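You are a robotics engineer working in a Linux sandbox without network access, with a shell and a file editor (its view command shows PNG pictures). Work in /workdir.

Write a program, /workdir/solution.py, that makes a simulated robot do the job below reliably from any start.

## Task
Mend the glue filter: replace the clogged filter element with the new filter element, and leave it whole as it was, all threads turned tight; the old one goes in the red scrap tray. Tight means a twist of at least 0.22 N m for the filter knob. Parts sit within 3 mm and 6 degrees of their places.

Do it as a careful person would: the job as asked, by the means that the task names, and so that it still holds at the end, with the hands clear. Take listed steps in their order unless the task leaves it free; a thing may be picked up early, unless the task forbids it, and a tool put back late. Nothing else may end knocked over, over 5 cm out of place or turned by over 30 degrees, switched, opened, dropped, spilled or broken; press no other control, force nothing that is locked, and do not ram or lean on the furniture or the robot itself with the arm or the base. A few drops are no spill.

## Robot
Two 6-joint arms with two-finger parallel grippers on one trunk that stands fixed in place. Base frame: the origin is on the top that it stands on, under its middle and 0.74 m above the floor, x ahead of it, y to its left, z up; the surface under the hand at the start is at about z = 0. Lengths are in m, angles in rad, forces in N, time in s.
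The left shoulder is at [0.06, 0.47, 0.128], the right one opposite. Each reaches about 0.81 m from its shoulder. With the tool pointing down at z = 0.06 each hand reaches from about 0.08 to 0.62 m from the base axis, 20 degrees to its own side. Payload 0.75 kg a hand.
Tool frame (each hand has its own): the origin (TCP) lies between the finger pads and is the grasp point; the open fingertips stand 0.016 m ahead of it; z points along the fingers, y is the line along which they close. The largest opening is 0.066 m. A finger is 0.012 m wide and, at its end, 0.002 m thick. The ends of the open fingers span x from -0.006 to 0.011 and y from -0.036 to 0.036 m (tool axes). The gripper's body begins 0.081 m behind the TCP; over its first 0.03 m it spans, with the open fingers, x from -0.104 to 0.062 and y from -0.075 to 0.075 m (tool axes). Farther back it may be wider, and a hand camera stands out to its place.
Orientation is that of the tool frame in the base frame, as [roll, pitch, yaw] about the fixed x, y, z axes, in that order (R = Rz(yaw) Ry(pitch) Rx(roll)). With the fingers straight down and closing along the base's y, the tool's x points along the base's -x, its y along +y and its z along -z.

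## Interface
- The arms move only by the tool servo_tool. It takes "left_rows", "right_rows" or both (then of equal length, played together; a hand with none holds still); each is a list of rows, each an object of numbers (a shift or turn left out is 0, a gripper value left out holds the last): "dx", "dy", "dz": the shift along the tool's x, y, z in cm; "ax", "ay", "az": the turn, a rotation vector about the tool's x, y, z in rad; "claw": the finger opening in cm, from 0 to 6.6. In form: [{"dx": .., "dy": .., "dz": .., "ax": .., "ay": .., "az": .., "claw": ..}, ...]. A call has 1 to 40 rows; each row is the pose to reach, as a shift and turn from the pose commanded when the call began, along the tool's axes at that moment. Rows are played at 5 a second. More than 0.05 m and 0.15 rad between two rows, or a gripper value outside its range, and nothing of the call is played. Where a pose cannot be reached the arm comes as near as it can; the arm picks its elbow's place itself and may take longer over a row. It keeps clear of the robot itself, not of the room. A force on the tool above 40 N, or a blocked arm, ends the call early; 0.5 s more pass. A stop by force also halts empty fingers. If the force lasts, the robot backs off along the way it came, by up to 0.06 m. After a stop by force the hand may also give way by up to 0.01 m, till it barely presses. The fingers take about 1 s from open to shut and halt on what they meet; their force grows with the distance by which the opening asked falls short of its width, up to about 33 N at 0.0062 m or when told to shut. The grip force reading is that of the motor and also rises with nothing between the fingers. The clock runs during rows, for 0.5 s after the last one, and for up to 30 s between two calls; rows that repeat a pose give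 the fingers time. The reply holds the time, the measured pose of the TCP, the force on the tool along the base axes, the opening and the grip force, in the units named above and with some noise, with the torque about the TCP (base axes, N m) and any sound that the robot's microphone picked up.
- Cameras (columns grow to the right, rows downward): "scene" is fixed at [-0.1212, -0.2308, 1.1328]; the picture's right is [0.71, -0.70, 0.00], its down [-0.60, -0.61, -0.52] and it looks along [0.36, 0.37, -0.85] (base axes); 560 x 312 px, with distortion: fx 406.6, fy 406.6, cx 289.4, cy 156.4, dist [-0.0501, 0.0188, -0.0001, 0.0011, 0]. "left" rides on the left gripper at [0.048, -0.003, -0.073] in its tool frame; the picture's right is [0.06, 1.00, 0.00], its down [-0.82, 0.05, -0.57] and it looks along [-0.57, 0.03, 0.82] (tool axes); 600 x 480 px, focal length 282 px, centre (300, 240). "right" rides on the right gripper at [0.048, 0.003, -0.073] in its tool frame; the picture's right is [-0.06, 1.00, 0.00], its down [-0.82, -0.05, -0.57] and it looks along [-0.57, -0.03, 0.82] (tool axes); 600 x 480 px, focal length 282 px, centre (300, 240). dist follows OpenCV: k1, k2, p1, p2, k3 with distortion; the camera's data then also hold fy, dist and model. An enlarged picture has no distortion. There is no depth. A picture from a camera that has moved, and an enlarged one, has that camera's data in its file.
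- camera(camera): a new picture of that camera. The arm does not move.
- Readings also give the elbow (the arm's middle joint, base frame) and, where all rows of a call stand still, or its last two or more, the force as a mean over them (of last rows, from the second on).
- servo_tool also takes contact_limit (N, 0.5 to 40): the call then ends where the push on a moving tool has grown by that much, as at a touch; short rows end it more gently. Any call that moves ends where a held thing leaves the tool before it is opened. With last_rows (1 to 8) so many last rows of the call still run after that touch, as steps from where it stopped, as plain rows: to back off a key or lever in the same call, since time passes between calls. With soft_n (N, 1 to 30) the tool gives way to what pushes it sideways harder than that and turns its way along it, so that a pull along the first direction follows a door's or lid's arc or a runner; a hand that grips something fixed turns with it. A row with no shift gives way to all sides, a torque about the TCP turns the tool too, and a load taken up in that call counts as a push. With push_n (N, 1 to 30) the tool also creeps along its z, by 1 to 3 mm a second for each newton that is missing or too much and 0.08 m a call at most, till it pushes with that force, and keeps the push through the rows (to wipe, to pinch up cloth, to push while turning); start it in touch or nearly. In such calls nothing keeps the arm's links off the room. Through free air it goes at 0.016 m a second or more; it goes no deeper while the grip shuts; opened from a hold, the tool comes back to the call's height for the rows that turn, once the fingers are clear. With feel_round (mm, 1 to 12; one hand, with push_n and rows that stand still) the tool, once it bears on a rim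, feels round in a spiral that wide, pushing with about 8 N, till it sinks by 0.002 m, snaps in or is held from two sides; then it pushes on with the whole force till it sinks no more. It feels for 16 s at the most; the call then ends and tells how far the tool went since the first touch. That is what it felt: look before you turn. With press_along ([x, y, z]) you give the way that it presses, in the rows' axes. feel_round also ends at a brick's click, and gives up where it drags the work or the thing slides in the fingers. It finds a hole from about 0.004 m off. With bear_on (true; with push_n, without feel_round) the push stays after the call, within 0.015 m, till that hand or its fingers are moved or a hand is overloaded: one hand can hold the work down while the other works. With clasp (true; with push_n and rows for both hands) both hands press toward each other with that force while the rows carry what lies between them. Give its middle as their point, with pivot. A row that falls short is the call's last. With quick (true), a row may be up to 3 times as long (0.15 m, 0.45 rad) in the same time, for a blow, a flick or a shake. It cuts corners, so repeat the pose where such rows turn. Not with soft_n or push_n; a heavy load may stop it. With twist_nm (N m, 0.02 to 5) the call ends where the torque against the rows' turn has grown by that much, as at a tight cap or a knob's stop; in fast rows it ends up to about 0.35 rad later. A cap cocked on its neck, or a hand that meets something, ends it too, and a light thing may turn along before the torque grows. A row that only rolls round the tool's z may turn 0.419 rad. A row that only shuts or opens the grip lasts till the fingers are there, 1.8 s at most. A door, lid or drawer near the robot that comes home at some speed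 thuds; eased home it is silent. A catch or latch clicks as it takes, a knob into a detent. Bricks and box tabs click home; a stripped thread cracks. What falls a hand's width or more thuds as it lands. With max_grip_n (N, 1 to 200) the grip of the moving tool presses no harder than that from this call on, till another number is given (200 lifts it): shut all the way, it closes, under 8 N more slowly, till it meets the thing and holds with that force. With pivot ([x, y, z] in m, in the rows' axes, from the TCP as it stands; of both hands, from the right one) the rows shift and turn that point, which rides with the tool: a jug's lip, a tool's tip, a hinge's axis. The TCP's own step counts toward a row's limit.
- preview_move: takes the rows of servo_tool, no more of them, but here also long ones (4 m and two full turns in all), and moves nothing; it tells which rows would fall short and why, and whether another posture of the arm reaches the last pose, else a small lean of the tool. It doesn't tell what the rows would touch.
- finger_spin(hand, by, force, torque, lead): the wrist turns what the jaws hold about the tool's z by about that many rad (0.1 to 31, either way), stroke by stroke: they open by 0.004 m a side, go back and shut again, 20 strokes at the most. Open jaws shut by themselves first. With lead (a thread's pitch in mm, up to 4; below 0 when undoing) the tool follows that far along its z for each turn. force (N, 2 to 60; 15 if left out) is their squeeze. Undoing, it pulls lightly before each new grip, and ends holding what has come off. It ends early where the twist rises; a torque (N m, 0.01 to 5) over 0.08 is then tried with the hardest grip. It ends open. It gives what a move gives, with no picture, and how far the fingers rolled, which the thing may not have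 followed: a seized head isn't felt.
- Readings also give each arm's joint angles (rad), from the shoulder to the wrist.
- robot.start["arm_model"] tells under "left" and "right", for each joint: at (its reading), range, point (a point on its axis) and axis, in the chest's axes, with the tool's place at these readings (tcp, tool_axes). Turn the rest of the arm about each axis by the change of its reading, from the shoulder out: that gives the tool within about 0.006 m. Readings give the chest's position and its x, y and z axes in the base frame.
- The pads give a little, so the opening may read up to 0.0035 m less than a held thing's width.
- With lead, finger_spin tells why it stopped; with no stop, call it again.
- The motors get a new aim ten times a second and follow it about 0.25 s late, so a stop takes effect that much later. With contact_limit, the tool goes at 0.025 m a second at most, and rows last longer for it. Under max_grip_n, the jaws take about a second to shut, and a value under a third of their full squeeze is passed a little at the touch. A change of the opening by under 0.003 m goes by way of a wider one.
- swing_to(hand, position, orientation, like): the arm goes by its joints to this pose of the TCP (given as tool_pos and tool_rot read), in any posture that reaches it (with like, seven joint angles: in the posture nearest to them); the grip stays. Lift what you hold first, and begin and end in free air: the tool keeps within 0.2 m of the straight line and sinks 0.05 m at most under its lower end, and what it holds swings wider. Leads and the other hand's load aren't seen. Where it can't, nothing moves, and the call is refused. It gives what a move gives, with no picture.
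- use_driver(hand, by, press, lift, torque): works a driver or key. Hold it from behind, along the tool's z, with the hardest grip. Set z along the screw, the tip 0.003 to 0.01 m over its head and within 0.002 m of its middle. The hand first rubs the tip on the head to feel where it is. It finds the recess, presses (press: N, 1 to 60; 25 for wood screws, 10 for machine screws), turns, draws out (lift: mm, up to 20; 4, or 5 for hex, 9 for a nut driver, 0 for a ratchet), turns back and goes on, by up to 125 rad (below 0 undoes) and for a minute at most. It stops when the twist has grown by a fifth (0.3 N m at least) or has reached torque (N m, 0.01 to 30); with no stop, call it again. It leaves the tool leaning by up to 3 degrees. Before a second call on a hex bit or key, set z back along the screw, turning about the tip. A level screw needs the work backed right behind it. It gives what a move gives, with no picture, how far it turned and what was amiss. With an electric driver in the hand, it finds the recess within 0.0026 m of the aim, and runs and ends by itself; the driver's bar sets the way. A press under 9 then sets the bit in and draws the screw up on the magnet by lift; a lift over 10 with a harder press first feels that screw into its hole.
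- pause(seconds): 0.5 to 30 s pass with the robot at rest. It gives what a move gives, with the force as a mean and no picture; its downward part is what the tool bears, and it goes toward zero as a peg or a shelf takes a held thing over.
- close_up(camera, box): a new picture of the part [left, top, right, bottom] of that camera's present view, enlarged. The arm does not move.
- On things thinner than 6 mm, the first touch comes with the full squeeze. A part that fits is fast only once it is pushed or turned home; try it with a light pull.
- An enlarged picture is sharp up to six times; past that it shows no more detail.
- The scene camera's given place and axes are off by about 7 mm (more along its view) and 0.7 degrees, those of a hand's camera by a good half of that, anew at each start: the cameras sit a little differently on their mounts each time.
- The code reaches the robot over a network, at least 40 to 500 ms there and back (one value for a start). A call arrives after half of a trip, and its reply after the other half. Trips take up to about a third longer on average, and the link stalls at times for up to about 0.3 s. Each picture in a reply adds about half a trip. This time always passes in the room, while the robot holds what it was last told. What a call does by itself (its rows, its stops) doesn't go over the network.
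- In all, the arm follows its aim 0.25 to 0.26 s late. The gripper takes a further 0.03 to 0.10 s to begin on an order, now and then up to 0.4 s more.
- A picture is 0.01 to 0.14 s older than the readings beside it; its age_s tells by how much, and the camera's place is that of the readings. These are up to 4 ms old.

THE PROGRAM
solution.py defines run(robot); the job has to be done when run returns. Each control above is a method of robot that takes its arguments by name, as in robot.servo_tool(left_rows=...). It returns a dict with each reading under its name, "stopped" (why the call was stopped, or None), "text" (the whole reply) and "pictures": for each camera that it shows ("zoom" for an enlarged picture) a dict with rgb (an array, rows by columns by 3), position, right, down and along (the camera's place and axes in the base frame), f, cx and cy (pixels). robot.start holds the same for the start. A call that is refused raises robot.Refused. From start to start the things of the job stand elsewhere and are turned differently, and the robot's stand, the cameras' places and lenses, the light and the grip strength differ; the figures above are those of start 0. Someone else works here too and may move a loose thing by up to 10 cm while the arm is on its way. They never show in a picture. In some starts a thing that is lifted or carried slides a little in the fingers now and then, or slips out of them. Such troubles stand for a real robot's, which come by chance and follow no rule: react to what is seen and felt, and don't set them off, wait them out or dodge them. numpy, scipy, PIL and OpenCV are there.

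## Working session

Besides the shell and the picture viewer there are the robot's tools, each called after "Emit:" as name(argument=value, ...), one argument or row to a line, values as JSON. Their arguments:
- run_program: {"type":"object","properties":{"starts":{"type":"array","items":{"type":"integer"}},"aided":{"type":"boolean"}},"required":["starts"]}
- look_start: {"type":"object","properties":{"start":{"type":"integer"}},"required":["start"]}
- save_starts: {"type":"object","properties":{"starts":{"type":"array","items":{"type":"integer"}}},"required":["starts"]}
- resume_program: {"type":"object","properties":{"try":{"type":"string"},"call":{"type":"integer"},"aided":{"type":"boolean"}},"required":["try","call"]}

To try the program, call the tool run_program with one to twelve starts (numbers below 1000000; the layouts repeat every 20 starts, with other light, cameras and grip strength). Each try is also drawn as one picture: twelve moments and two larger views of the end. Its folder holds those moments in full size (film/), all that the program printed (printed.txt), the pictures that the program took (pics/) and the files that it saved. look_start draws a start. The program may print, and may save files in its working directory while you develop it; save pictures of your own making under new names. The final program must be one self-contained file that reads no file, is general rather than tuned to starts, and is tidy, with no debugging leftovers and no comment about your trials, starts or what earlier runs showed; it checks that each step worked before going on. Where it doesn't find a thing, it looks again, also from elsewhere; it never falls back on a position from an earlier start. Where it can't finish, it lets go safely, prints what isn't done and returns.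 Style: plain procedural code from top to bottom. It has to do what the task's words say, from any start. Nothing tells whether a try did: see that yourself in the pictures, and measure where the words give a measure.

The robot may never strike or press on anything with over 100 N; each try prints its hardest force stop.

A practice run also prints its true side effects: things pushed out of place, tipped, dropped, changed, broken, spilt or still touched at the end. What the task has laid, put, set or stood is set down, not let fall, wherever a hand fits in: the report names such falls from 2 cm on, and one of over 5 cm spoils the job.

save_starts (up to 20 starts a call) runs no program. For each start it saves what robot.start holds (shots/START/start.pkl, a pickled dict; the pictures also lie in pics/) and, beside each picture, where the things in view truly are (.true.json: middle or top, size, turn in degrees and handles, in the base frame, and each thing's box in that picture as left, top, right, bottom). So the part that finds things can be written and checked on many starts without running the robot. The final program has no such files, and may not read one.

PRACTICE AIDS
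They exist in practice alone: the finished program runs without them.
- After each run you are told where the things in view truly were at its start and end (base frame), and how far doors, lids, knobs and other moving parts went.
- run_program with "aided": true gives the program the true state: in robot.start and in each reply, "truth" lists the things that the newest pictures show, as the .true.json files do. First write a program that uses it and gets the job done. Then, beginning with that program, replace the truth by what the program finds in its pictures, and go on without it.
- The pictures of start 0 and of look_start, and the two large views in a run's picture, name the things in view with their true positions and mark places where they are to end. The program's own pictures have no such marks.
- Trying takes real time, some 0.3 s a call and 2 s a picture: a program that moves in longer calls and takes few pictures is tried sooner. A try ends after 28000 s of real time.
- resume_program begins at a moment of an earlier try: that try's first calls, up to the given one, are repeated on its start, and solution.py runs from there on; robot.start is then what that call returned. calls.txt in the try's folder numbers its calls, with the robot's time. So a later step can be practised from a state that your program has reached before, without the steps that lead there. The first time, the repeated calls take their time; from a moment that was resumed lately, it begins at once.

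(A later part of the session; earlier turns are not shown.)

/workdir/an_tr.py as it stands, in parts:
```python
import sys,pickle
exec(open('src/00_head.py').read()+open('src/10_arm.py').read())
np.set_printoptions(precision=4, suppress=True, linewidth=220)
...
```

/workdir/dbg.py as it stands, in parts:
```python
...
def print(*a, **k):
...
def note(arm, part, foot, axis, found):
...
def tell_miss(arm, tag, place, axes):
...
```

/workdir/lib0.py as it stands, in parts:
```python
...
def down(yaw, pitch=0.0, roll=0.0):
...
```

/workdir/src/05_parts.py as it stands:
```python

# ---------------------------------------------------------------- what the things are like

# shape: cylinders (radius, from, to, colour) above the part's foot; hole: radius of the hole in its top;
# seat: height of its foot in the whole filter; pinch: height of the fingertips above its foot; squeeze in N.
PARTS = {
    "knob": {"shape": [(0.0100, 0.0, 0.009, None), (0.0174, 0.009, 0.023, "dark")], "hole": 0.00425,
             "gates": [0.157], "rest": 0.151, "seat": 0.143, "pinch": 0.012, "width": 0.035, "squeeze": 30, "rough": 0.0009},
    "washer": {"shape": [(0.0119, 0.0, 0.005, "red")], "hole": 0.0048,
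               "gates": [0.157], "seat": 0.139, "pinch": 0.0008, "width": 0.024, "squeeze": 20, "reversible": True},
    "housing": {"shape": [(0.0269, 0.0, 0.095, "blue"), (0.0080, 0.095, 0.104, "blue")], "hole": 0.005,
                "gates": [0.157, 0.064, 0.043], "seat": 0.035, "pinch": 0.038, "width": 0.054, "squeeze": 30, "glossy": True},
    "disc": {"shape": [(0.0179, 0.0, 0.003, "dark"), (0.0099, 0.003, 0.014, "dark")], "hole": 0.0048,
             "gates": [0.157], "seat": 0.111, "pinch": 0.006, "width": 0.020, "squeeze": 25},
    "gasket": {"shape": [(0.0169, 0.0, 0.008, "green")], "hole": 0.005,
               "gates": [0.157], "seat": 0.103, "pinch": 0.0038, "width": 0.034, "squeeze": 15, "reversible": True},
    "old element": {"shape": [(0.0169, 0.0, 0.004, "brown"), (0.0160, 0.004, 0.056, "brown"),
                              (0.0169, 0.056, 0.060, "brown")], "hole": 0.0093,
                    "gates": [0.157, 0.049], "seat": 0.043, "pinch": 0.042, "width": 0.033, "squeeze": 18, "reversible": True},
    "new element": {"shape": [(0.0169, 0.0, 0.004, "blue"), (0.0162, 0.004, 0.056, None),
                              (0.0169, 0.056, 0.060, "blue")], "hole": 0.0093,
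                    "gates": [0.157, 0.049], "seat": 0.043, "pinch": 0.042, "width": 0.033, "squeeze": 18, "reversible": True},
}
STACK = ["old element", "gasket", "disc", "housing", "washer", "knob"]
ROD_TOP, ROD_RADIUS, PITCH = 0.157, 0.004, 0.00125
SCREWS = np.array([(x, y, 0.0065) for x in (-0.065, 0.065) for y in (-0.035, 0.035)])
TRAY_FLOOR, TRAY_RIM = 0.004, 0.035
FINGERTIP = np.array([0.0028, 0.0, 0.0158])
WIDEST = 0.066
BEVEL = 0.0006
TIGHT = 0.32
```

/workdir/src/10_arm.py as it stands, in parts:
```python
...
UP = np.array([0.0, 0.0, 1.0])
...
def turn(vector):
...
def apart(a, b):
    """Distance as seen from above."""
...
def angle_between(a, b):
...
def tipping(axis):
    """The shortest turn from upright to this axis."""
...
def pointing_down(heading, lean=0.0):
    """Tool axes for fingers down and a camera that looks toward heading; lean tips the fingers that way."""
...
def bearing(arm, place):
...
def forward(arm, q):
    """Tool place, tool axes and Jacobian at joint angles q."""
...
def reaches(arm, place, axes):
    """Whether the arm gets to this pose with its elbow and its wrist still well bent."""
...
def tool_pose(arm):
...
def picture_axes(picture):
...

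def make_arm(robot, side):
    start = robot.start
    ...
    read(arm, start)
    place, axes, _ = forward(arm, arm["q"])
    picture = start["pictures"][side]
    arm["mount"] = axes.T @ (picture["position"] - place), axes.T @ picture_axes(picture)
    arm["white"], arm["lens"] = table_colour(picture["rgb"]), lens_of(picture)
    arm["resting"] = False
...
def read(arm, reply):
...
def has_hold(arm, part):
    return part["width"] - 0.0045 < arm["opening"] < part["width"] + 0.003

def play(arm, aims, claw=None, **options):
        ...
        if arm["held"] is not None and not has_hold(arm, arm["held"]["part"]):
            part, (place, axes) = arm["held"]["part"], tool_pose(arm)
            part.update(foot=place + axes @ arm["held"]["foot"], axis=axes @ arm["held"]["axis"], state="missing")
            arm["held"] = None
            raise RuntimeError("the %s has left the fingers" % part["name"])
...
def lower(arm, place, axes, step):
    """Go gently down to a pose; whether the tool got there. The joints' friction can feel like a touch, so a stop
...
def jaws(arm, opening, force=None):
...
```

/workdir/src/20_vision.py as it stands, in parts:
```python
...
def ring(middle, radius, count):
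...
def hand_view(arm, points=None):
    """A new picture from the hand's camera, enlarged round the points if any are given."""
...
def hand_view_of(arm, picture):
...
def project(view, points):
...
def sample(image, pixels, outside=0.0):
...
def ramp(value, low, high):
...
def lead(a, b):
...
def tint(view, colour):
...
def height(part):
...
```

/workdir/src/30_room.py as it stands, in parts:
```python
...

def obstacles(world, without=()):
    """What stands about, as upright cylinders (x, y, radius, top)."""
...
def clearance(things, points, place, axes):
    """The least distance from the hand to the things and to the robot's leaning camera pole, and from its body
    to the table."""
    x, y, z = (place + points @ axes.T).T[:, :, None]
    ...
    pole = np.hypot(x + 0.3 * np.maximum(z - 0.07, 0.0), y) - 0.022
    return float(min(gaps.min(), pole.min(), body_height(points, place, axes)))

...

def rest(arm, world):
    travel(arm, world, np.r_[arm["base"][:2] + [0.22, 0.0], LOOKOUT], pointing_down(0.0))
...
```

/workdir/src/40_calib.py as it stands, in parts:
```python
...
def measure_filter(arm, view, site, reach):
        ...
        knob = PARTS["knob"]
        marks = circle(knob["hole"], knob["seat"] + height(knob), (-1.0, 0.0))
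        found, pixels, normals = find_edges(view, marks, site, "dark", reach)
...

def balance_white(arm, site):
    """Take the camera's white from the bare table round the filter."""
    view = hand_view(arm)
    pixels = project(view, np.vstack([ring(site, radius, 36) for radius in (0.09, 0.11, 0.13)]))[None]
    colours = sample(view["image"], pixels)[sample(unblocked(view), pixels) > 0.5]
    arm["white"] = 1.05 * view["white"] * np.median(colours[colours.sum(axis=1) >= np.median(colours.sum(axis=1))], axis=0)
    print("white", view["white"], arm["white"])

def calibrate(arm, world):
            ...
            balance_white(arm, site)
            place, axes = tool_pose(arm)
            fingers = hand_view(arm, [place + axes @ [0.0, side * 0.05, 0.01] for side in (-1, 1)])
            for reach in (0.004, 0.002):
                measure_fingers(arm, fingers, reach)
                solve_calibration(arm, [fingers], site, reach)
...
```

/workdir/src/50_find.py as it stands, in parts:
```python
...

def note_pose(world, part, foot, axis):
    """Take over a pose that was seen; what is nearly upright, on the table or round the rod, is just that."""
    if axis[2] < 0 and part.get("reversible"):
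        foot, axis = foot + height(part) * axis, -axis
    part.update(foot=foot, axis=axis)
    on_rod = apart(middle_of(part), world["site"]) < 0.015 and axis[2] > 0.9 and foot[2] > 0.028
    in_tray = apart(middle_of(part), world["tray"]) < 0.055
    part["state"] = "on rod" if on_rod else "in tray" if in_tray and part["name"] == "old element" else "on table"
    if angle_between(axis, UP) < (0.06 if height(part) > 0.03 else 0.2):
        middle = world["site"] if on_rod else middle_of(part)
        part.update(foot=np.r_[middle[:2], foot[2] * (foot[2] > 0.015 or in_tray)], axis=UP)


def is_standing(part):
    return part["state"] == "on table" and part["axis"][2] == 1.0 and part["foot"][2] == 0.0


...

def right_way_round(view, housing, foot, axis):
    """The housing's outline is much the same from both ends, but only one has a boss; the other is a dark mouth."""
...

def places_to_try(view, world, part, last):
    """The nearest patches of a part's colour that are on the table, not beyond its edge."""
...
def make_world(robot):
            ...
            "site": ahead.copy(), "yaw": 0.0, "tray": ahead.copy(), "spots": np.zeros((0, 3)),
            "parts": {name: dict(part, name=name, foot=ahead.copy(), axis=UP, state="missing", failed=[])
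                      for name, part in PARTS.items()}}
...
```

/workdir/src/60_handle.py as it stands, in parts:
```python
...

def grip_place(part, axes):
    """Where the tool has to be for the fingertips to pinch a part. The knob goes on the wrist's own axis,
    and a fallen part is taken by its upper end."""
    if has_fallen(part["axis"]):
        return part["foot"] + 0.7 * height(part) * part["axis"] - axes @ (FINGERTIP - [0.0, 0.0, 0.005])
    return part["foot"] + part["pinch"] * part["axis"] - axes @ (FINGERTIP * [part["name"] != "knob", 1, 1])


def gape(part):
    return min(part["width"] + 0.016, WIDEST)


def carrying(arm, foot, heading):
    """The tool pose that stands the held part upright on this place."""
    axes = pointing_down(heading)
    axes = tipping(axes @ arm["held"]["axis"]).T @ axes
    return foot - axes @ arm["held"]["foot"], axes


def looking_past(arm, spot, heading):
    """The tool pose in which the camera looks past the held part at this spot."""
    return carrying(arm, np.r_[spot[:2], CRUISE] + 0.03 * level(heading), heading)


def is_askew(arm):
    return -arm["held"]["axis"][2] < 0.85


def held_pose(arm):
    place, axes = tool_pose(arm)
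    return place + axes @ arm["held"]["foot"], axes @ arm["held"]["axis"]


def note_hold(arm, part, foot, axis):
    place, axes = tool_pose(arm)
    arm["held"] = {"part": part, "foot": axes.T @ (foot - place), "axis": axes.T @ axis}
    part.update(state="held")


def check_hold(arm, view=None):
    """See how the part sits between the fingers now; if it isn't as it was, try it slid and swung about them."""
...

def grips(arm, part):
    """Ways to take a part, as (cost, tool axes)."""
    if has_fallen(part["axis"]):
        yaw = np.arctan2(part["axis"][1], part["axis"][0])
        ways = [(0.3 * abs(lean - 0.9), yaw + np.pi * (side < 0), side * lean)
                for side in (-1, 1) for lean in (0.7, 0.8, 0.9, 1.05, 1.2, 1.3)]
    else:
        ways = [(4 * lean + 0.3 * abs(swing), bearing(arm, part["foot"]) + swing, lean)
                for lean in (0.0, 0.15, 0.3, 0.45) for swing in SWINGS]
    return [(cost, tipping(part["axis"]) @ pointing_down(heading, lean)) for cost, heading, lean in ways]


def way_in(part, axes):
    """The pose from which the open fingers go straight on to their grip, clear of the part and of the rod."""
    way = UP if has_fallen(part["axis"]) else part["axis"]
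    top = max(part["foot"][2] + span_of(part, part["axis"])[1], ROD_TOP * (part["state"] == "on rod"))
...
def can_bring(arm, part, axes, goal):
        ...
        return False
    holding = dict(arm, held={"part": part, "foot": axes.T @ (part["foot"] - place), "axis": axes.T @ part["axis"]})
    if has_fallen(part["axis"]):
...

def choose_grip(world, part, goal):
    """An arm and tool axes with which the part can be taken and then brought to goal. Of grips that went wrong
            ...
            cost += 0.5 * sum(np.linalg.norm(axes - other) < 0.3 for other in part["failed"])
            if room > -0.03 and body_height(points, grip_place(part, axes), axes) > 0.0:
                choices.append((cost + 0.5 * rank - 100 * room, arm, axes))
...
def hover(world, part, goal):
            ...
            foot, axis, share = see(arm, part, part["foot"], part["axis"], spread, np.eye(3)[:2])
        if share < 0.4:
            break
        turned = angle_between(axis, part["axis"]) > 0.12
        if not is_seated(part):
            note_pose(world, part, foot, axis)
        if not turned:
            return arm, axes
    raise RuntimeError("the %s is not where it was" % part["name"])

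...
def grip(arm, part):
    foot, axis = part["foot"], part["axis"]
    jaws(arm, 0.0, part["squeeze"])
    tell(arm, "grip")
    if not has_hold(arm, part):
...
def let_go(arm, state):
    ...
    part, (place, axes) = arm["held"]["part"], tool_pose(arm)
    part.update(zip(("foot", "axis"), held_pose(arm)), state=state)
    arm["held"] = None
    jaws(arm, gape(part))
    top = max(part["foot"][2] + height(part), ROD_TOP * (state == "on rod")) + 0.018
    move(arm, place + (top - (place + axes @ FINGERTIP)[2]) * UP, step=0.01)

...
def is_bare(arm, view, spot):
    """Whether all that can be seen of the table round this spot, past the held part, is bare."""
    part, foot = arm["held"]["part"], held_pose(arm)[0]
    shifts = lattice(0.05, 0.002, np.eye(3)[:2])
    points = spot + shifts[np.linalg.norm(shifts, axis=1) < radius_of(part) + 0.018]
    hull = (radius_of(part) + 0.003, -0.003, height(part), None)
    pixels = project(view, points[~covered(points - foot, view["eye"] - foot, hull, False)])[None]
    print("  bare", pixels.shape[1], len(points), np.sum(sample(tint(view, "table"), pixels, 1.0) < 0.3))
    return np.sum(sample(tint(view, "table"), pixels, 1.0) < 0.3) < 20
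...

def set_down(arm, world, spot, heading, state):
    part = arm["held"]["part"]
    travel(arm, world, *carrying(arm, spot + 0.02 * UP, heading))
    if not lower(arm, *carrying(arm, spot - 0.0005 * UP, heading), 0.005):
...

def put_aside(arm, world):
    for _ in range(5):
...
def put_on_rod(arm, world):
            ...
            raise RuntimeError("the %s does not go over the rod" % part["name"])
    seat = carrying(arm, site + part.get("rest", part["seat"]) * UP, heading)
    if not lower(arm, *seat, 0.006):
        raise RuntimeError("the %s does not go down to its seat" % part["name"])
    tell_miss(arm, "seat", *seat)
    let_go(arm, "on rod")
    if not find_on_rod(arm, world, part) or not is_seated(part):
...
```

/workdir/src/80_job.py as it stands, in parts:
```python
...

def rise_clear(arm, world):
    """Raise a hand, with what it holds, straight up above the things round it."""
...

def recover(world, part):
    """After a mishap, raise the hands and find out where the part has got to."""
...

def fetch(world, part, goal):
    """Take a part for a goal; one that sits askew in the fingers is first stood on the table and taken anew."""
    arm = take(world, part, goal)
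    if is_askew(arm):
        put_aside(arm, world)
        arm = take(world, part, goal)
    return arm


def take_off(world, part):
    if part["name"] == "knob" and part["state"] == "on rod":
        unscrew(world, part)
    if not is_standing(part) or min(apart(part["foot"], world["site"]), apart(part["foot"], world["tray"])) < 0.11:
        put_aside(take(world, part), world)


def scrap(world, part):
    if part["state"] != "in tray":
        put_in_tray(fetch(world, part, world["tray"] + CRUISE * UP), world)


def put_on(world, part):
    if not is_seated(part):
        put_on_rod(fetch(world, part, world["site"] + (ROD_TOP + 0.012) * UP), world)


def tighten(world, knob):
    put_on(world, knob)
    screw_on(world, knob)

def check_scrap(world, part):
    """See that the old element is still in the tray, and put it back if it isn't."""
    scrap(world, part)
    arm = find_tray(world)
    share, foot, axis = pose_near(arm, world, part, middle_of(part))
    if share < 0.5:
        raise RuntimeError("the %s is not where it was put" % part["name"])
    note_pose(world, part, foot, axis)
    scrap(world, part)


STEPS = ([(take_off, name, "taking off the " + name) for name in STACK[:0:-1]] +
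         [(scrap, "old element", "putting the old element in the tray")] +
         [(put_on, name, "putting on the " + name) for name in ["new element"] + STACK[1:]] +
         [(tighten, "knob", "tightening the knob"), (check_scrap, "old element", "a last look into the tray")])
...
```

```bash
cd /workdir; cp -r src /tmp/src_036; python3 - <<'EOF'
def sub(f,a,b):
    s=open(f).read(); assert s.count(a)==1,(f,a,s.count(a)); open(f,'w').write(s.replace(a,b))
# ---- parts
s=open('src/05_parts.py').read()
head='''
# ---------------------------------------------------------------- what the things are like

# shape: cylinders (radius, from, to, colour) above the part's foot. seat: height of its foot in the whole filter;
# gates: heights of its foot at which it meets a narrow place on the way there. pinch: height of the fingertips above
# its foot when it stands, and width: their opening there; waist: where it is taken when it has fallen. squeeze in N.
ELEMENT = {"seat": 0.043, "gates": [0.157, 0.049], "pinch": 0.042, "width": 0.033, "waist": 0.042, "squeeze": 18,
           "reversible": True}
PARTS = {
    "knob": {"shape": [(0.0100, 0.0, 0.009, None), (0.0174, 0.009, 0.023, "dark")],
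             "seat": 0.143, "gates": [0.157], "pinch": 0.012, "width": 0.035, "waist": 0.016, "squeeze": 30,
             "rest": 0.151, "boss": "brass", "rough": 0.0009},
    "washer": {"shape": [(0.0119, 0.0, 0.005, "red")],
               "seat": 0.139, "gates": [0.157], "pinch": 0.0008, "width": 0.024, "waist": 0.0025, "squeeze": 20,
               "reversible": True},
    "housing": {"shape": [(0.0269, 0.0, 0.095, "blue"), (0.0080, 0.095, 0.104, "blue")],
                "seat": 0.035, "gates": [0.157, 0.064, 0.043], "pinch": 0.038, "width": 0.054, "waist": 0.07,
                "squeeze": 30, "boss": "lit blue", "glossy": True},
    "disc": {"shape": [(0.0179, 0.0, 0.003, "dark"), (0.0099, 0.003, 0.014, "dark")],
             "seat": 0.111, "gates": [0.157], "pinch": 0.006, "width": 0.020, "waist": 0.0015, "squeeze": 25},
    "gasket": {"shape": [(0.0169, 0.0, 0.008, "green")],
               "seat": 0.103, "gates": [0.157], "pinch": 0.0038, "width": 0.034, "waist": 0.004, "squeeze": 15,
               "reversible": True},
    "old element": dict(ELEMENT, shape=[(0.0169, 0.0, 0.004, "brown"), (0.0160, 0.004, 0.056, "brown"),
                                        (0.0169, 0.056, 0.060, "brown")]),
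    "new element": dict(ELEMENT, shape=[(0.0169, 0.0, 0.004, "blue"), (0.0162, 0.004, 0.056, None),
                                        (0.0169, 0.056, 0.060, "blue")]),
}
STACK = ["old element", "gasket", "disc", "housing", "washer", "knob"]
ROD_TOP, PITCH, KNOB_HOLE = 0.157, 0.00125, 0.00425
# The filter's block and the plate under it: half length, half width, top.
BLOCK, PLATE = (0.035, 0.035, 0.035), (0.075, 0.045, 0.006)
'''
open('src/05_parts.py','w').write(head+s[s.index('SCREWS ='):])
sub('src/40_calib.py','circle(knob["hole"],','circle(KNOB_HOLE,')
# ---- mount
sub('src/10_arm.py','''    place, axes, _ = forward(arm, arm["q"])
    picture = start["pictures"][side]
    arm["mount"] = axes.T @ (picture["position"] - place), axes.T @ picture_axes(picture)
''','''    picture = start["pictures"][side]
    note_mount(arm, picture)
''')
sub('src/10_arm.py','''def make_arm(''','''def note_mount(arm, picture):
    """Where the camera is said to sit on the hand."""
    place, axes, _ = forward(arm, arm["q"])
    arm["mount"] = axes.T @ (picture["position"] - place), axes.T @ picture_axes(picture)


def make_arm(''')
sub('src/40_calib.py','''def balance_white(arm, site):
    """Take the camera's white from the bare table round the filter."""
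    view = hand_view(arm)
''','''def set_up_camera(arm, site):
    """With the arm at rest, note the camera's mount, and take its white from the bare table round the filter."""
    read(arm, arm["robot"].pause(seconds=0.5))
    picture = arm["robot"].camera(camera=arm["side"])["pictures"][arm["side"]]
    note_mount(arm, picture)
    view = hand_view_of(arm, picture)
''')
sub('src/40_calib.py','''    arm["white"] = 1.05 * view["white"] * np.median(colours[colours.sum(axis=1) >= np.median(colours.sum(axis=1))], axis=0)
''','''    brighter = colours[colours.sum(axis=1) >= np.median(colours.sum(axis=1))]
    arm["white"] = 1.05 * view["white"] * np.median(brighter, axis=0)
''')
sub('src/40_calib.py','balance_white(arm, site)','set_up_camera(arm, site)')
# ---- holds
sub('src/10_arm.py','''    return part["width"] - 0.0045 < arm["opening"] < part["width"] + 0.003''','''    return -0.0045 < arm["opening"] - width_of(part) < 0.003''')
sub('src/10_arm.py','''            part.update(foot=place + axes @ arm["held"]["foot"], axis=axes @ arm["held"]["axis"], state="missing")
''','''            part.update(zip(("foot", "axis"), held_pose(arm)), state="missing", fell=True)
''')
sub('src/10_arm.py','''            part, (place, axes) = arm["held"]["part"], tool_pose(arm)
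''','''            part = arm["held"]["part"]
''')
sub('src/20_vision.py','''                         "green"''','''                         "lit blue": ramp(blue, 0.035, 0.07) * (b > 0.22),
                         "brass": ramp(lead(g, b), 0.12, 0.25) * (r > g),
                         "green"''')
sub('src/30_room.py','''pole.min(), body_height(points, place, axes)))''','''pole.min(), 2 * body_height(points, place, axes)))''')
sub('src/30_room.py','''    """The least distance from the hand to the things and to the robot's leaning camera pole, and from its body
    to the table."""''','''    """The least distance from the hand to the things, to the robot's leaning camera pole and, counted double as it
    is better known, from its body to the table."""''')
sub('src/30_room.py','''def obstacles(''','''def floor_under(world, place):
    """The height of what a loose part would rest on here."""
    along, across, _ = np.abs((place - world["site"]) @ turn(UP * world["yaw"]))
    tops = [top for length, width, top in (BLOCK, PLATE) if along < length and across < width]
    return max(tops + [TRAY_FLOOR * (apart(place, world["tray"]) < 0.055)])


def obstacles(''')
# ---- finding
s=open('src/50_find.py').read()
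a=s.index('def note_pose('); b=s.index('def is_standing(')
s=s[:a]+'''def note_pose(world, part, foot, axis):
    """Take over a pose that was seen; what is nearly upright, on the table or round the rod, is just that."""
    if axis[2] < 0 and part.get("reversible"):
        foot, axis = foot + height(part) * axis, -axis
    part.update(foot=foot, axis=axis)
    middle = middle_of(part)
    on_rod = apart(middle, world["site"]) < 0.015 and axis[2] > 0.9 and foot[2] > 0.028
    in_tray = apart(middle, world["tray"]) < 0.055 and part["name"] == "old element"
    part["state"] = "on rod" if on_rod else "in tray" if in_tray else "on table"
    if angle_between(axis, UP) < (0.06 if height(part) > 0.03 else 0.2):
        floor = floor_under(world, middle)
        z = foot[2] if on_rod or foot[2] > floor + 0.005 else floor
        part.update(foot=np.r_[(world["site"] if on_rod else middle)[:2], z], axis=UP)


'''+s[b:]
a=s.index('def right_way_round('); b=s.index('def places_to_try(')
s=s[:a]+'''def right_way_round(view, part, foot, axis):
    """Housing and knob have much the same outline from both ends, but only one end has a boss."""
    (radius, low, high, _), body = sorted(part["shape"], key=lambda cylinder: cylinder[0])
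    boss, poses = np.vstack([ring(z * UP, 0.8 * radius, 12) for z in np.linspace(low, high, 4)[1:3]]), []
    for foot, axis in ((foot, axis), (foot + (body[1] + body[2]) * axis, -axis)):
        frame = tipping(axis)
        points = boss[~covered(boss, (view["eye"] - foot) @ frame, body, False)]
        pixels = project(view, foot + points @ frame.T)[None]
        poses.append((np.sum(sample(tint(view, part["boss"]), pixels) - 0.5), foot, axis))
    return max(poses, key=lambda pose: pose[0])[1:]


def pose_near(arm, world, part, place):
    """Of all poses in which a part may have come to rest near this place, the one that an enlarged picture bears out
    best, standing being the likeliest: the share of its whole outline that is seen, its foot and its axis."""
    view = hand_view(arm, place + (height(part) + radius_of(part)) * np.vstack([np.eye(3), -np.eye(3)]))
    axes = [UP] + [axis for tilt, count in ((0.2, 6), (0.9, 12), (np.pi / 2, 24), (2.2, 12), (np.pi, 1))
                   for axis in ring(np.cos(tilt) * UP, np.sin(tilt), count)]
    floor = floor_under(world, place)
    guesses = [(guess, (0.01, 0.001, 0.005)) for axis in (UP, -UP) for guess in sightings(view, part, floor, [axis])[:2]]
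    for z, choice, count in ((0.0, axes, 6), (BLOCK[2], axes, 3), (part["seat"] + 0.015, axes[:7], 3)):
        guesses += [(guess, (0.01, 0.01, 0.15)) for guess in sightings(view, part, z, choice)[:count]]
    others = [other for other in world["parts"].values() if other is not part and other["state"] == "on table"]
    found = [(0.0, 0.0, place, UP)]
    for (_, foot, axis), spread in guesses:
        foot, axis, _ = fit(view, part, foot, axis, spread, (0.008, 0.004))
        if "boss" in part:
            foot, axis = right_way_round(view, part, foot, axis)
        foot, axis, share = fit(view, part, foot, axis, spread, (0.004, 0.002, 0.001))
        marks = outline(view, part, foot, axis)
        share *= len(marks) / len(outline({"eye": view["eye"]}, part, foot, axis))
        share = min(share, best_shift(view, marks, foot, colour_of(part), np.zeros((1, 3)), 0.003)[0])
        middle, lowest = foot + axis * height(part) / 2, foot[2] + span_of(part, axis)[0]
        borne = -0.006 < lowest < (ROD_TOP + 0.003 if apart(middle, world["site"]) < 0.07 else 0.012)
        odds = (abs(lowest - floor_under(world, middle)) < 0.004) * (0.15 if abs(axis[2]) > 0.998 else 0.08)
        print("    guess", np.round(foot * 1000), np.round(axis, 2), round(share, 2), round(lowest * 1000, 1), odds)
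        if borne and all(apart(middle, middle_of(other)) > 0.015 for other in others):
            found.append((share + odds, share, foot, axis))
    best = max(found, key=lambda pose: pose[0])[1:]
    note(arm, part, place, UP, best[1:] + best[:1])
    return best


'''+s[b:]
s=s.replace('state="missing", failed=[])','state="missing", failed=[], fell=False)')
open('src/50_find.py','w').write(s)
# ---- handling
s=open('src/60_handle.py').read()
a=s.index('def grip_place('); b=s.index('def looking_past(')
s=s[:a]+'''def grip_place(part, axes):
    """Where the tool has to be for the fingertips to pinch a part. The knob goes on the wrist's own axis.
    A fallen part goes a little deeper, as far as the table allows."""
    if has_fallen(part["axis"]):
        tips = part["foot"] + part["waist"] * part["axis"] + 0.005 * axes[:, 2]
        return np.r_[tips[:2], max(tips[2], 0.002 + 0.006 * abs(axes[2, 0]))] - axes @ FINGERTIP
    return part["foot"] + part["pinch"] * part["axis"] - axes @ (FINGERTIP * [part["name"] != "knob", 1, 1])


def width_of(part):
    return 2 * radius_of(part) if has_fallen(part["axis"]) else part["width"]


def gape(part):
    return min(width_of(part) + 0.016, WIDEST)


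def carrying(arm, spot, heading):
    """The tool pose that puts the held part on this spot, as upright as it can be put."""
    held = arm["held"]
    swing = np.arctan2(held["axis"][0], -held["axis"][2])
    axes = pointing_down(heading, -swing)
    axes = tipping(axes @ held["axis"]).T @ axes @ turn([0.0, -np.copysign(held["tilt"], swing), 0.0])
    axis = axes @ held["axis"]
    foot = spot - np.r_[axis[:2] * height(held["part"]) / 2, span_of(held["part"], axis)[0]]
    return foot - axes @ held["foot"], axes


def hold_of(part, foot, axis, place, axes):
    """How a part sits in a hand with this pose, and with what tilt it will be put down. The hand can lean only
    so far over the table; a part that would not tip upright from there is laid on its side."""
    held = {"part": part, "foot": axes.T @ (foot - place), "axis": axes.T @ axis}
    safe = 0.7 * np.arctan2(part["shape"][0][0], height(part) / 2)
    for held["tilt"] in np.r_[np.arange(0.0, safe, 0.1), np.arange(np.pi / 2, np.pi, 0.1)]:
        if body_height(hand_points(WIDEST), *carrying({"held": held}, np.zeros(3), 0.0)) > 0.012:
            break
    return held


'''+s[b:]
open('src/60_handle.py','w').write(s)
f='src/60_handle.py'
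sub(f,'''    place, axes = tool_pose(arm)
    arm["held"] = {"part": part, "foot": axes.T @ (foot - place), "axis": axes.T @ axis}
    part.update(state="held")
''','''    arm["held"], part["state"] = hold_of(part, foot, axis, *tool_pose(arm)), "held"
''')
s=open(f).read()
a=s.index('def grips('); b=s.index('def way_in(')
s=s[:a]+'''def grips(arm, part):
    """Ways to take a part, as (cost, tool axes). Over a fallen one the hand leans toward its top."""
    if not has_fallen(part["axis"]):
        return [(4 * lean + 0.3 * abs(swing), tipping(part["axis"]) @ pointing_down(bearing(arm, part["foot"]) + swing, lean))
                for lean in (0.0, 0.15, 0.3, 0.45) for swing in SWINGS]
    yaws = np.arange(16) * np.pi / 8 if part["axis"][2] < -0.95 else [np.arctan2(part["axis"][1], part["axis"][0])]
    ways = []
    for yaw, side, lean in itertools.product(yaws, (-1, 1), (0.0, 0.3, 0.45, 0.6, 0.7, 0.8, 0.9)):
        axes = pointing_down(yaw + np.pi * (side > 0), side * lean)
        tilt = hold_of(part, part["foot"], part["axis"], grip_place(part, axes), axes)["tilt"]
        ways.append((2 * tilt + 0.3 * abs(lean - 0.7), axes))
    return ways


'''+s[b:]
a=s.index('    holding = dict(arm, held='); b=s.index('def choose_grip(')
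s=s[:a]+'''    holding = {"held": hold_of(part, part["foot"], part["axis"], place, axes)}
    return goal is None or has_fallen(part["axis"]) or reaches(arm, *carrying(holding, goal, bearing(arm, goal)))


'''+s[b:]
open(f,'w').write(s)
sub(f,'''body_height(points, grip_place(part, axes), axes) > 0.0:''','''body_height(points, grip_place(part, axes), axes) > 0.006:''')
sub(f,'''        if share < 0.4:
            break
        turned = angle_between(axis, part["axis"]) > 0.12
        if not is_seated(part):
            note_pose(world, part, foot, axis)
        if not turned:
            return arm, axes
''','''        if share < 0.4 or is_standing(part) and foot[2] > 0.005:
            break
        before = part["axis"]
        if not is_seated(part):
            note_pose(world, part, foot, axis)
        if angle_between(before, part["axis"]) < 0.15:
            return arm, axes
''')
sub(f,'''    foot, axis = part["foot"], part["axis"]
    jaws(arm, 0.0, part["squeeze"])
''','''    """Shut the fingers, which brings the part to the middle between them."""
    jaws(arm, 0.0, part["squeeze"])
''')
sub(f,'''    note_hold(arm, part, foot, axis)
    part["failed"].pop()
''','''    place, axes = tool_pose(arm)
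    note_hold(arm, part, part["foot"] + axes[:, 1] * (axes[:, 1] @ (place - grip_place(part, axes))), part["axis"])
    part["failed"].pop()
''')
sub(f,'''    part.update(zip(("foot", "axis"), held_pose(arm)), state=state)
    arm["held"] = None
    jaws(arm, gape(part))
    top = max(part["foot"][2] + height(part), ROD_TOP * (state == "on rod")) + 0.018
''','''    opening = gape(part)
    part.update(zip(("foot", "axis"), held_pose(arm)), state=state, fell=False)
    arm["held"] = None
    jaws(arm, opening)
    top = max(part["foot"][2] + span_of(part, part["axis"])[1], ROD_TOP * (state == "on rod")) + 0.018
''')
sub(f,'''    part, foot = arm["held"]["part"], held_pose(arm)[0]
    shifts''','''    part, (foot, axis) = arm["held"]["part"], held_pose(arm)
    shifts''')
sub(f,'''    hull = (radius_of(part) + 0.003, -0.003, height(part), None)
    pixels = project(view, points[~covered(points - foot, view["eye"] - foot, hull, False)])[None]
''','''    hull, frame = (radius_of(part) + 0.003, -0.003, height(part) + 0.003, None), tipping(axis)
    pixels = project(view, points[~covered((points - foot) @ frame, (view["eye"] - foot) @ frame, hull, False)])[None]
''')
s=open(f).read()
a=s.index('def set_down('); b=s.index('def put_aside(')
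s=s[:a]+'''def bring_down(arm, spot, heading):
    """Lower the held part on to a spot; it gets there early if it has slid in the fingers."""
    if not lower(arm, *carrying(arm, spot, heading), 0.005):
        check_hold(arm)
        if tool_pose(arm)[0][2] > carrying(arm, spot, heading)[0][2] + 0.005:
            raise RuntimeError("something is under the %s" % arm["held"]["part"]["name"])
    tell_miss(arm, "brought down", *carrying(arm, spot, heading))


def set_down(arm, world, spot, heading, state):
    """Put the held part on a spot, let it go, and see how it has come to rest."""
    part, upright = arm["held"]["part"], arm["held"]["tilt"] < 1.0
    travel(arm, world, *carrying(arm, spot + 0.02 * UP, heading))
    bring_down(arm, spot - 0.0005 * UP, heading)
    let_go(arm, state)
    foot, _, share = see(arm, part, np.r_[middle_of(part)[:2], spot[2]], UP, (0.005, 0.001, 0.01), np.eye(3)[:2])
    if upright and share > 0.4 and foot[2] < spot[2] + 0.005:
        part.update(foot=np.r_[foot[:2], spot[2]], axis=UP)
    else:
        rise_clear(arm, world)
        find(world, part)


'''+s[b:]
open(f,'w').write(s)
sub(f,'''    seat = carrying(arm, site + part.get("rest", part["seat"]) * UP, heading)
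    if not lower(arm, *seat, 0.006):
        raise RuntimeError("the %s does not go down to its seat" % part["name"])
    tell_miss(arm, "seat", *seat)
''','''    bring_down(arm, site + part.get("rest", part["seat"]) * UP, heading)
''')
# ---- job
f='src/80_job.py'
s=open(f).read()
a=s.index('def rise_clear('); b=s.index('def recover(')
rc=s[a:b]; s=s[:a]+s[b:]
open(f,'w').write(s)
sub('src/30_room.py','def rest(arm, world):',rc+'def rest(arm, world):')
s=open(f).read()
a=s.index('def fetch('); b=s.index('def put_on(')
s=s[:a]+'''def fetch(world, part, goal):
    """Take a part for a goal; one that sits askew in the fingers is first stood on the table and taken anew."""
    for _ in range(5):
        arm = take(world, part, goal)
        if not is_askew(arm):
            return arm
        put_aside(arm, world)
    raise RuntimeError("the %s does not stand up" % part["name"])


def take_off(world, part):
    if part["name"] == "knob" and part["state"] == "on rod":
        unscrew(world, part)
    for _ in range(5):
        if is_standing(part) and min(apart(part["foot"], world[place]) for place in ("site", "tray")) > 0.1:
            return
        put_aside(take(world, part), world)
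    raise RuntimeError("the %s does not stand up" % part["name"])


def scrap(world, part):
    if part["state"] != "in tray":
        put_in_tray(fetch(world, part, world["tray"] + CRUISE * UP), world)
    if part["state"] != "in tray":
        raise RuntimeError("the %s has not stayed in the tray" % part["name"])


'''+s[b:]
a=s.index('def check_scrap('); b=s.index('STEPS =')
s=s[:a]+'''def check_scrap(world, part):
    """See that the old element is still in the tray. If it got there by slipping, set it down properly."""
    scrap(world, part)
    arm = find_tray(world)
    share, foot, axis = pose_near(arm, world, part, middle_of(part))
    if share < 0.5:
        raise RuntimeError("the %s is not where it was put" % part["name"])
    note_pose(world, part, foot, axis)
    if part["fell"]:
        fetch(world, part, world["tray"] + CRUISE * UP)
    scrap(world, part)


'''+s[b:]
open(f,'w').write(s)
EOF
grep -n "apart(part\[\"foot\"\], world" src/*.py; cat t_plan2.py; ./build.sh
```

```text
src/80_job.py:29:        if is_standing(part) and min(apart(part["foot"], world[place]) for place in ("site", "tray")) > 0.1:
from t_plan import *
import lib, t_plan, time, collections
t_plan.VERB=False
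rng=np.random.default_rng(int(sys.argv[3])); name=sys.argv[2]
run,call={'10':('033_start38',144),'5':('033_start29',153),'15':('033_start37',244)}[sys.argv[1]]
res=collections.Counter()
for k in range(int(sys.argv[4])):
    w=world_of(run,call); h=w['parts'][name]
    yaw=rng.uniform(0,2*np.pi); ax=level(yaw); r=radius_of(h)
    while True:
        mid=w['site']+rng.uniform(0.08,0.3)*level(rng.uniform(0,2*np.pi))+r*UP
        T=obstacles(w,[name]); sx=1 if sys.argv[1]!='5' else -1
        if (-0.1<mid[0]<0.3 if sx>0 else -0.1<mid[0]<0.2) and all(np.min(np.linalg.norm(T[:,:2]-(mid+s*ax*height(h)/2)[:2],axis=1)-T[:,2])>r*0.8 for s in (-0.6,0,0.6)): break
    h.update(foot=mid-ax*height(h)/2,axis=ax,state='on table'); STEP[0]=0; stage='choose'; t=time.time()
    try:
        arm,axes=choose_grip(w,h,None); room=clearance(obstacles(w,[name]),hand_points(gape(h)),grip_place(h,axes),axes)
        make_way(arm,w); stage='in'
        travel(arm,w,*way_in(h,axes),gape(h)); move(arm,grip_place(h,axes),axes); note_hold(arm,h,h['foot'],h['axis'])
        move(arm,tool_pose(arm)[0]+0.06*UP); stage='spot'
        spot,heading=free_spot(arm,w); stage='look'
        travel(arm,w,*looking_past(arm,spot,heading)); stage='down'
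        travel(arm,w,*carrying(arm,spot+0.02*UP,heading)); move(arm,*carrying(arm,spot,heading))
        lean=np.degrees(np.arctan2(arm['held']['axis'][0],-arm['held']['axis'][2])); arm['held']=None; h.update(foot=spot,axis=UP,state='on table')
        move(arm,tool_pose(arm)[0]+(0.3*height(h)+0.018)*UP); stage='again'
        arm2,axes=choose_grip(w,h,w['site']+0.17*UP); make_way(arm2,w); travel(arm2,w,grip_place(h,axes)+0.11*UP,axes,0.066)
        out='ok' if room>0.003 else 'tight'
    except RuntimeError as e: out=stage+' '+str(e)[:45]; lean=room=0
    res[out]+=1
    if out!='ok' or STEP[0]>0.2: print(np.round(mid,2),round(np.degrees(yaw)),out,'room %.0f lean %.0f step %.2f t %.1f'%(room*1000,lean,STEP[0],time.time()-t))
print(res)
```

```bash
cd /workdir && ls && wc -l src/*.py dbg.py e7.py && cat build.sh && cat dbg.py && cat e7.py
```

```text
an_fr.py
an_tr.py
build.sh
cal0.pkl
cal0.py
cal1.py
calsets.pkl
dbg.py
dv.py
e1.py
e2.py
e3.py
e4.py
e5.py
e6.py
e7.py
edge0.py
exp_common.py
fing0.py
kin0.py
last.sh
lib.py
lib0.py
mont.py
old_arm.py
pics
plot.py
res.sh
runs
shots
solution.py
src
start0
t_brown.py
t_cal.py
t_dim.py
t_fit.py
t_fp.py
t_hold.py
t_knob.py
t_model.py
t_model2.py
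t_model3.py
t_near.py
t_pic.py
t_pic2.py
t_pic3.py
t_plan.py
t_plan2.py
t_play.py
t_reach.py
t_reg.py
t_scene.py
t_tint.py
t_white.py
t_x.py
t_zoom.py
th_left.pkl
th_right.pkl
v
    7 src/00_head.py
   38 src/05_parts.py
  287 src/10_arm.py
  338 src/20_vision.py
  135 src/30_room.py
  133 src/40_calib.py
  258 src/50_find.py
  353 src/60_handle.py
  119 src/70_knob.py
  123 src/80_job.py
   65 dbg.py
   33 e7.py
 1889 total
#!/bin/bash
# build.sh [extra file]: development build with the tracing helpers
cd /workdir; cat src/*.py dbg.py $1 > solution.py; python3 -c "import ast;ast.parse(open('solution.py').read())"


import pickle, time, os
np.set_printoptions(precision=4, suppress=True, linewidth=220)
TRACE = []; PICS = []; LOG = []
import builtins
def print(*a, **k):
    line = " ".join(str(x) for x in a)
    if line.startswith(("Trouble", "FAILED", "DONE", "Stopped", "The ")) or line.startswith("   !") and "torque grew" not in line: LOG.append("#%d " % LAST["calls"] + line[:150])
    builtins.print(*a, file=open("log.txt", "a"))
def summary(): builtins.print("\n".join(LOG)); return ""
def trace(arm, tag, **kw):
    r = arm["reply"]; s = arm["side"]
    TRACE.append(dict(kw, tag=tag, side=s, q=arm["q"].copy(), aim=arm["aim"].copy(), bias=arm["friction"].copy(), t=r.get("t"), F=r.get(s+"_contact_force"), M=r.get(s+"_moment"), w=arm["opening"], g=r.get(s+"_gripper_force"), stopped=r["stopped"], pose=tool_pose(arm)))
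    if tag == "play":
        extra = [l for l in r["text"].split("\n") if l and not l.startswith(("left", "right", "chest", "t:", "stops so far", "stopped"))]
        if extra or r["stopped"]: print("   !", s, r.get("t"), r["stopped"], extra)
def keep(arm, picture, view):
    PICS.append(dict(picture, rgb=cv2.imencode(".png", picture["rgb"])[1], side=arm["side"], q=view["q"], opening=arm["opening"], cal=arm["cal"].copy(), t=arm["reply"].get("t"), truth=LAST.get("truth"), held=None if arm["held"] is None else dict(arm["held"])))
LAST = {"calls": 0}
def spy(robot):
    for name in ("camera", "close_up", "servo_tool", "swing_to", "pause", "preview_move", "finger_spin"):
        def wrap(f, name):
            def g(**k):
                LAST["calls"] += 1
                r = f(**k)
                if name in ("camera", "close_up"): LAST["truth"] = r.get("truth")
                return r
            return g
        setattr(robot, name, wrap(getattr(robot, name), name))
NAMES = {"knob": "filter knob", "washer": "fibre washer", "housing": "filter housing", "disc": "end disc", "gasket": "element gasket", "old element": "clogged filter element", "new element": "new filter element"}
def true_of(name):
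    for t in LAST.get("truth") or []:
        if t["name"] == NAMES[name] and "centre" in t: return "TRUE %s foot %s tilt %s" % (t["centre"], t.get("foot_top_z"), t.get("tilt"))
    return ""
def tell(arm, tag=""):
    p, R = tool_pose(arm); r = arm["reply"]; s = arm["side"]
    print(tag, s, "t", r.get("t"), "p", np.round(p*1000, 1), "tilt", np.round(np.degrees(R[:2, 2]), 2), "w %.1f" % (arm["opening"]*1000), "g", r.get(s+"_gripper_force"), "F", r.get(s+"_contact_force"), "M", r.get(s+"_moment"), r["stopped"] or "")
def dump(**kw):
    for p in PICS:
        if isinstance(p["rgb"], np.ndarray) and p["rgb"].ndim == 3: p["rgb"] = cv2.imencode(".png", p["rgb"])[1]
    pickle.dump(dict(kw, trace=TRACE, pics=PICS), open("trace.pkl", "wb"))
def note(arm, part, foot, axis, found):
    PICS[-1].update(part=part["name"], guess=(foot, axis), found=found, state=part["state"], call=LAST["calls"])
    print("  see #%d" % LAST["calls"], part["name"], part["state"], "foot", np.round(found[0]*1000, 1), "moved", np.round((found[0]-foot)*1000, 1), "tilt", np.round(np.degrees(found[1][:2]), 1), "share %.2f" % found[2], true_of(part["name"]))
def tell_hold(arm):
    print("  hold", np.round(arm["held"]["foot"]*1000, 1), np.round(np.degrees(arm["held"]["axis"][:2]), 1))
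def tell_miss(arm, tag, place, axes):
    p, R = tool_pose(arm); r = arm["reply"]; s = arm["side"]
    print("  ", tag, s, "t", r.get("t"), "miss", np.round((p-place)*1000, 1), "deg", np.round(np.degrees(turn_of(R@axes.T)), 1), "F", r.get(s+"_contact_force"))
def checkpoint(world, tag):
    w = dict(world, robot=None, arms=[{k: v for k, v in a.items() if k not in ("robot", "views", "reply")} for a in world["arms"]], scene=dict(world["scene"], tints={}))
    pickle.dump(w, open("state_%d.pkl" % LAST["calls"], "wb")); print("== %s: call %d" % (tag, LAST["calls"]), flush=True)
def restore(robot, run, call):
    w = pickle.load(open("/workdir/runs/%s/state_%d.pkl" % (run, call), "rb")); w["robot"] = robot; LAST["calls"] = call
    for a in w["arms"]:
        a["robot"] = robot; a["reply"] = robot.start
        if a["side"] + "_tool_pos" in robot.start: read(a, robot.start)
        a["stopped"] = None; a["clockwise"] = np.sign(a["axes"][5] @ a["tool"][:, 2])
        for n, p in w["parts"].items():
            p.update(PARTS[n]); p.setdefault("failed", [])
            if p["state"] == "on table" and p["axis"][2] == 1 and p["foot"][2] < 0.003: p["foot"][2] = 0.0
    return w
def wrap_up(world):
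    dump(site=world["site"], arms={a["side"]: {k: v for k, v in a.items() if k not in ("robot", "views", "reply")} for a in world["arms"]}); summary()

# development only: lets parts go at a random moment of a carry
_play, _grip, _let_go, _lift, DROP = play, grip, let_go, lift, {"left": None, "budget": {}}
def lift(arm, z):
    part = arm["held"]["part"]
    key = (part["name"], sum(p["state"] == "in tray" for p in DROP["parts"].values()))
    _lift(arm, z)
    if key not in DROP["budget"]:
        DROP["budget"][key] = 1
        if DROP["rng"].random() < DROPPED.get(part["name"], 0):
            DROP["left"] = int(DROP["rng"].integers(1, 28))
def let_go(arm, state):
    DROP["left"] = None
    _let_go(arm, state)
def play(arm, aims, claw=None, **options):
    if arm["held"] is not None and DROP["left"] is not None:
        if len(aims) < DROP["left"]:
            DROP["left"] -= len(aims)
        else:
            n, DROP["left"] = max(DROP["left"], 1), None
            _play(arm, aims[:n], claw, **options)
            print("The test drops the", arm["held"]["part"]["name"], "from", np.round(held_pose(arm)[0], 3))
            held, arm["held"] = arm["held"], None
            _play(arm, [arm["aim"]], 0.066); arm["held"] = held; _play(arm, [arm["aim"]], 0.0)
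            arm["stopped"] = "test drop"
            return False
    return _play(arm, aims, claw, **options)
_make_world = make_world
def make_world(robot):
    w = _make_world(robot); DROP["parts"] = w["parts"]
    DROP["rng"] = np.random.default_rng(int(robot.start["pictures"]["scene"]["rgb"].sum()))
    return w
DROPPED = {"knob": 0.3, "washer": 0.5, "disc": 0.3, "gasket": 0.5, "old element": 0.6, "new element": 0.6}
```

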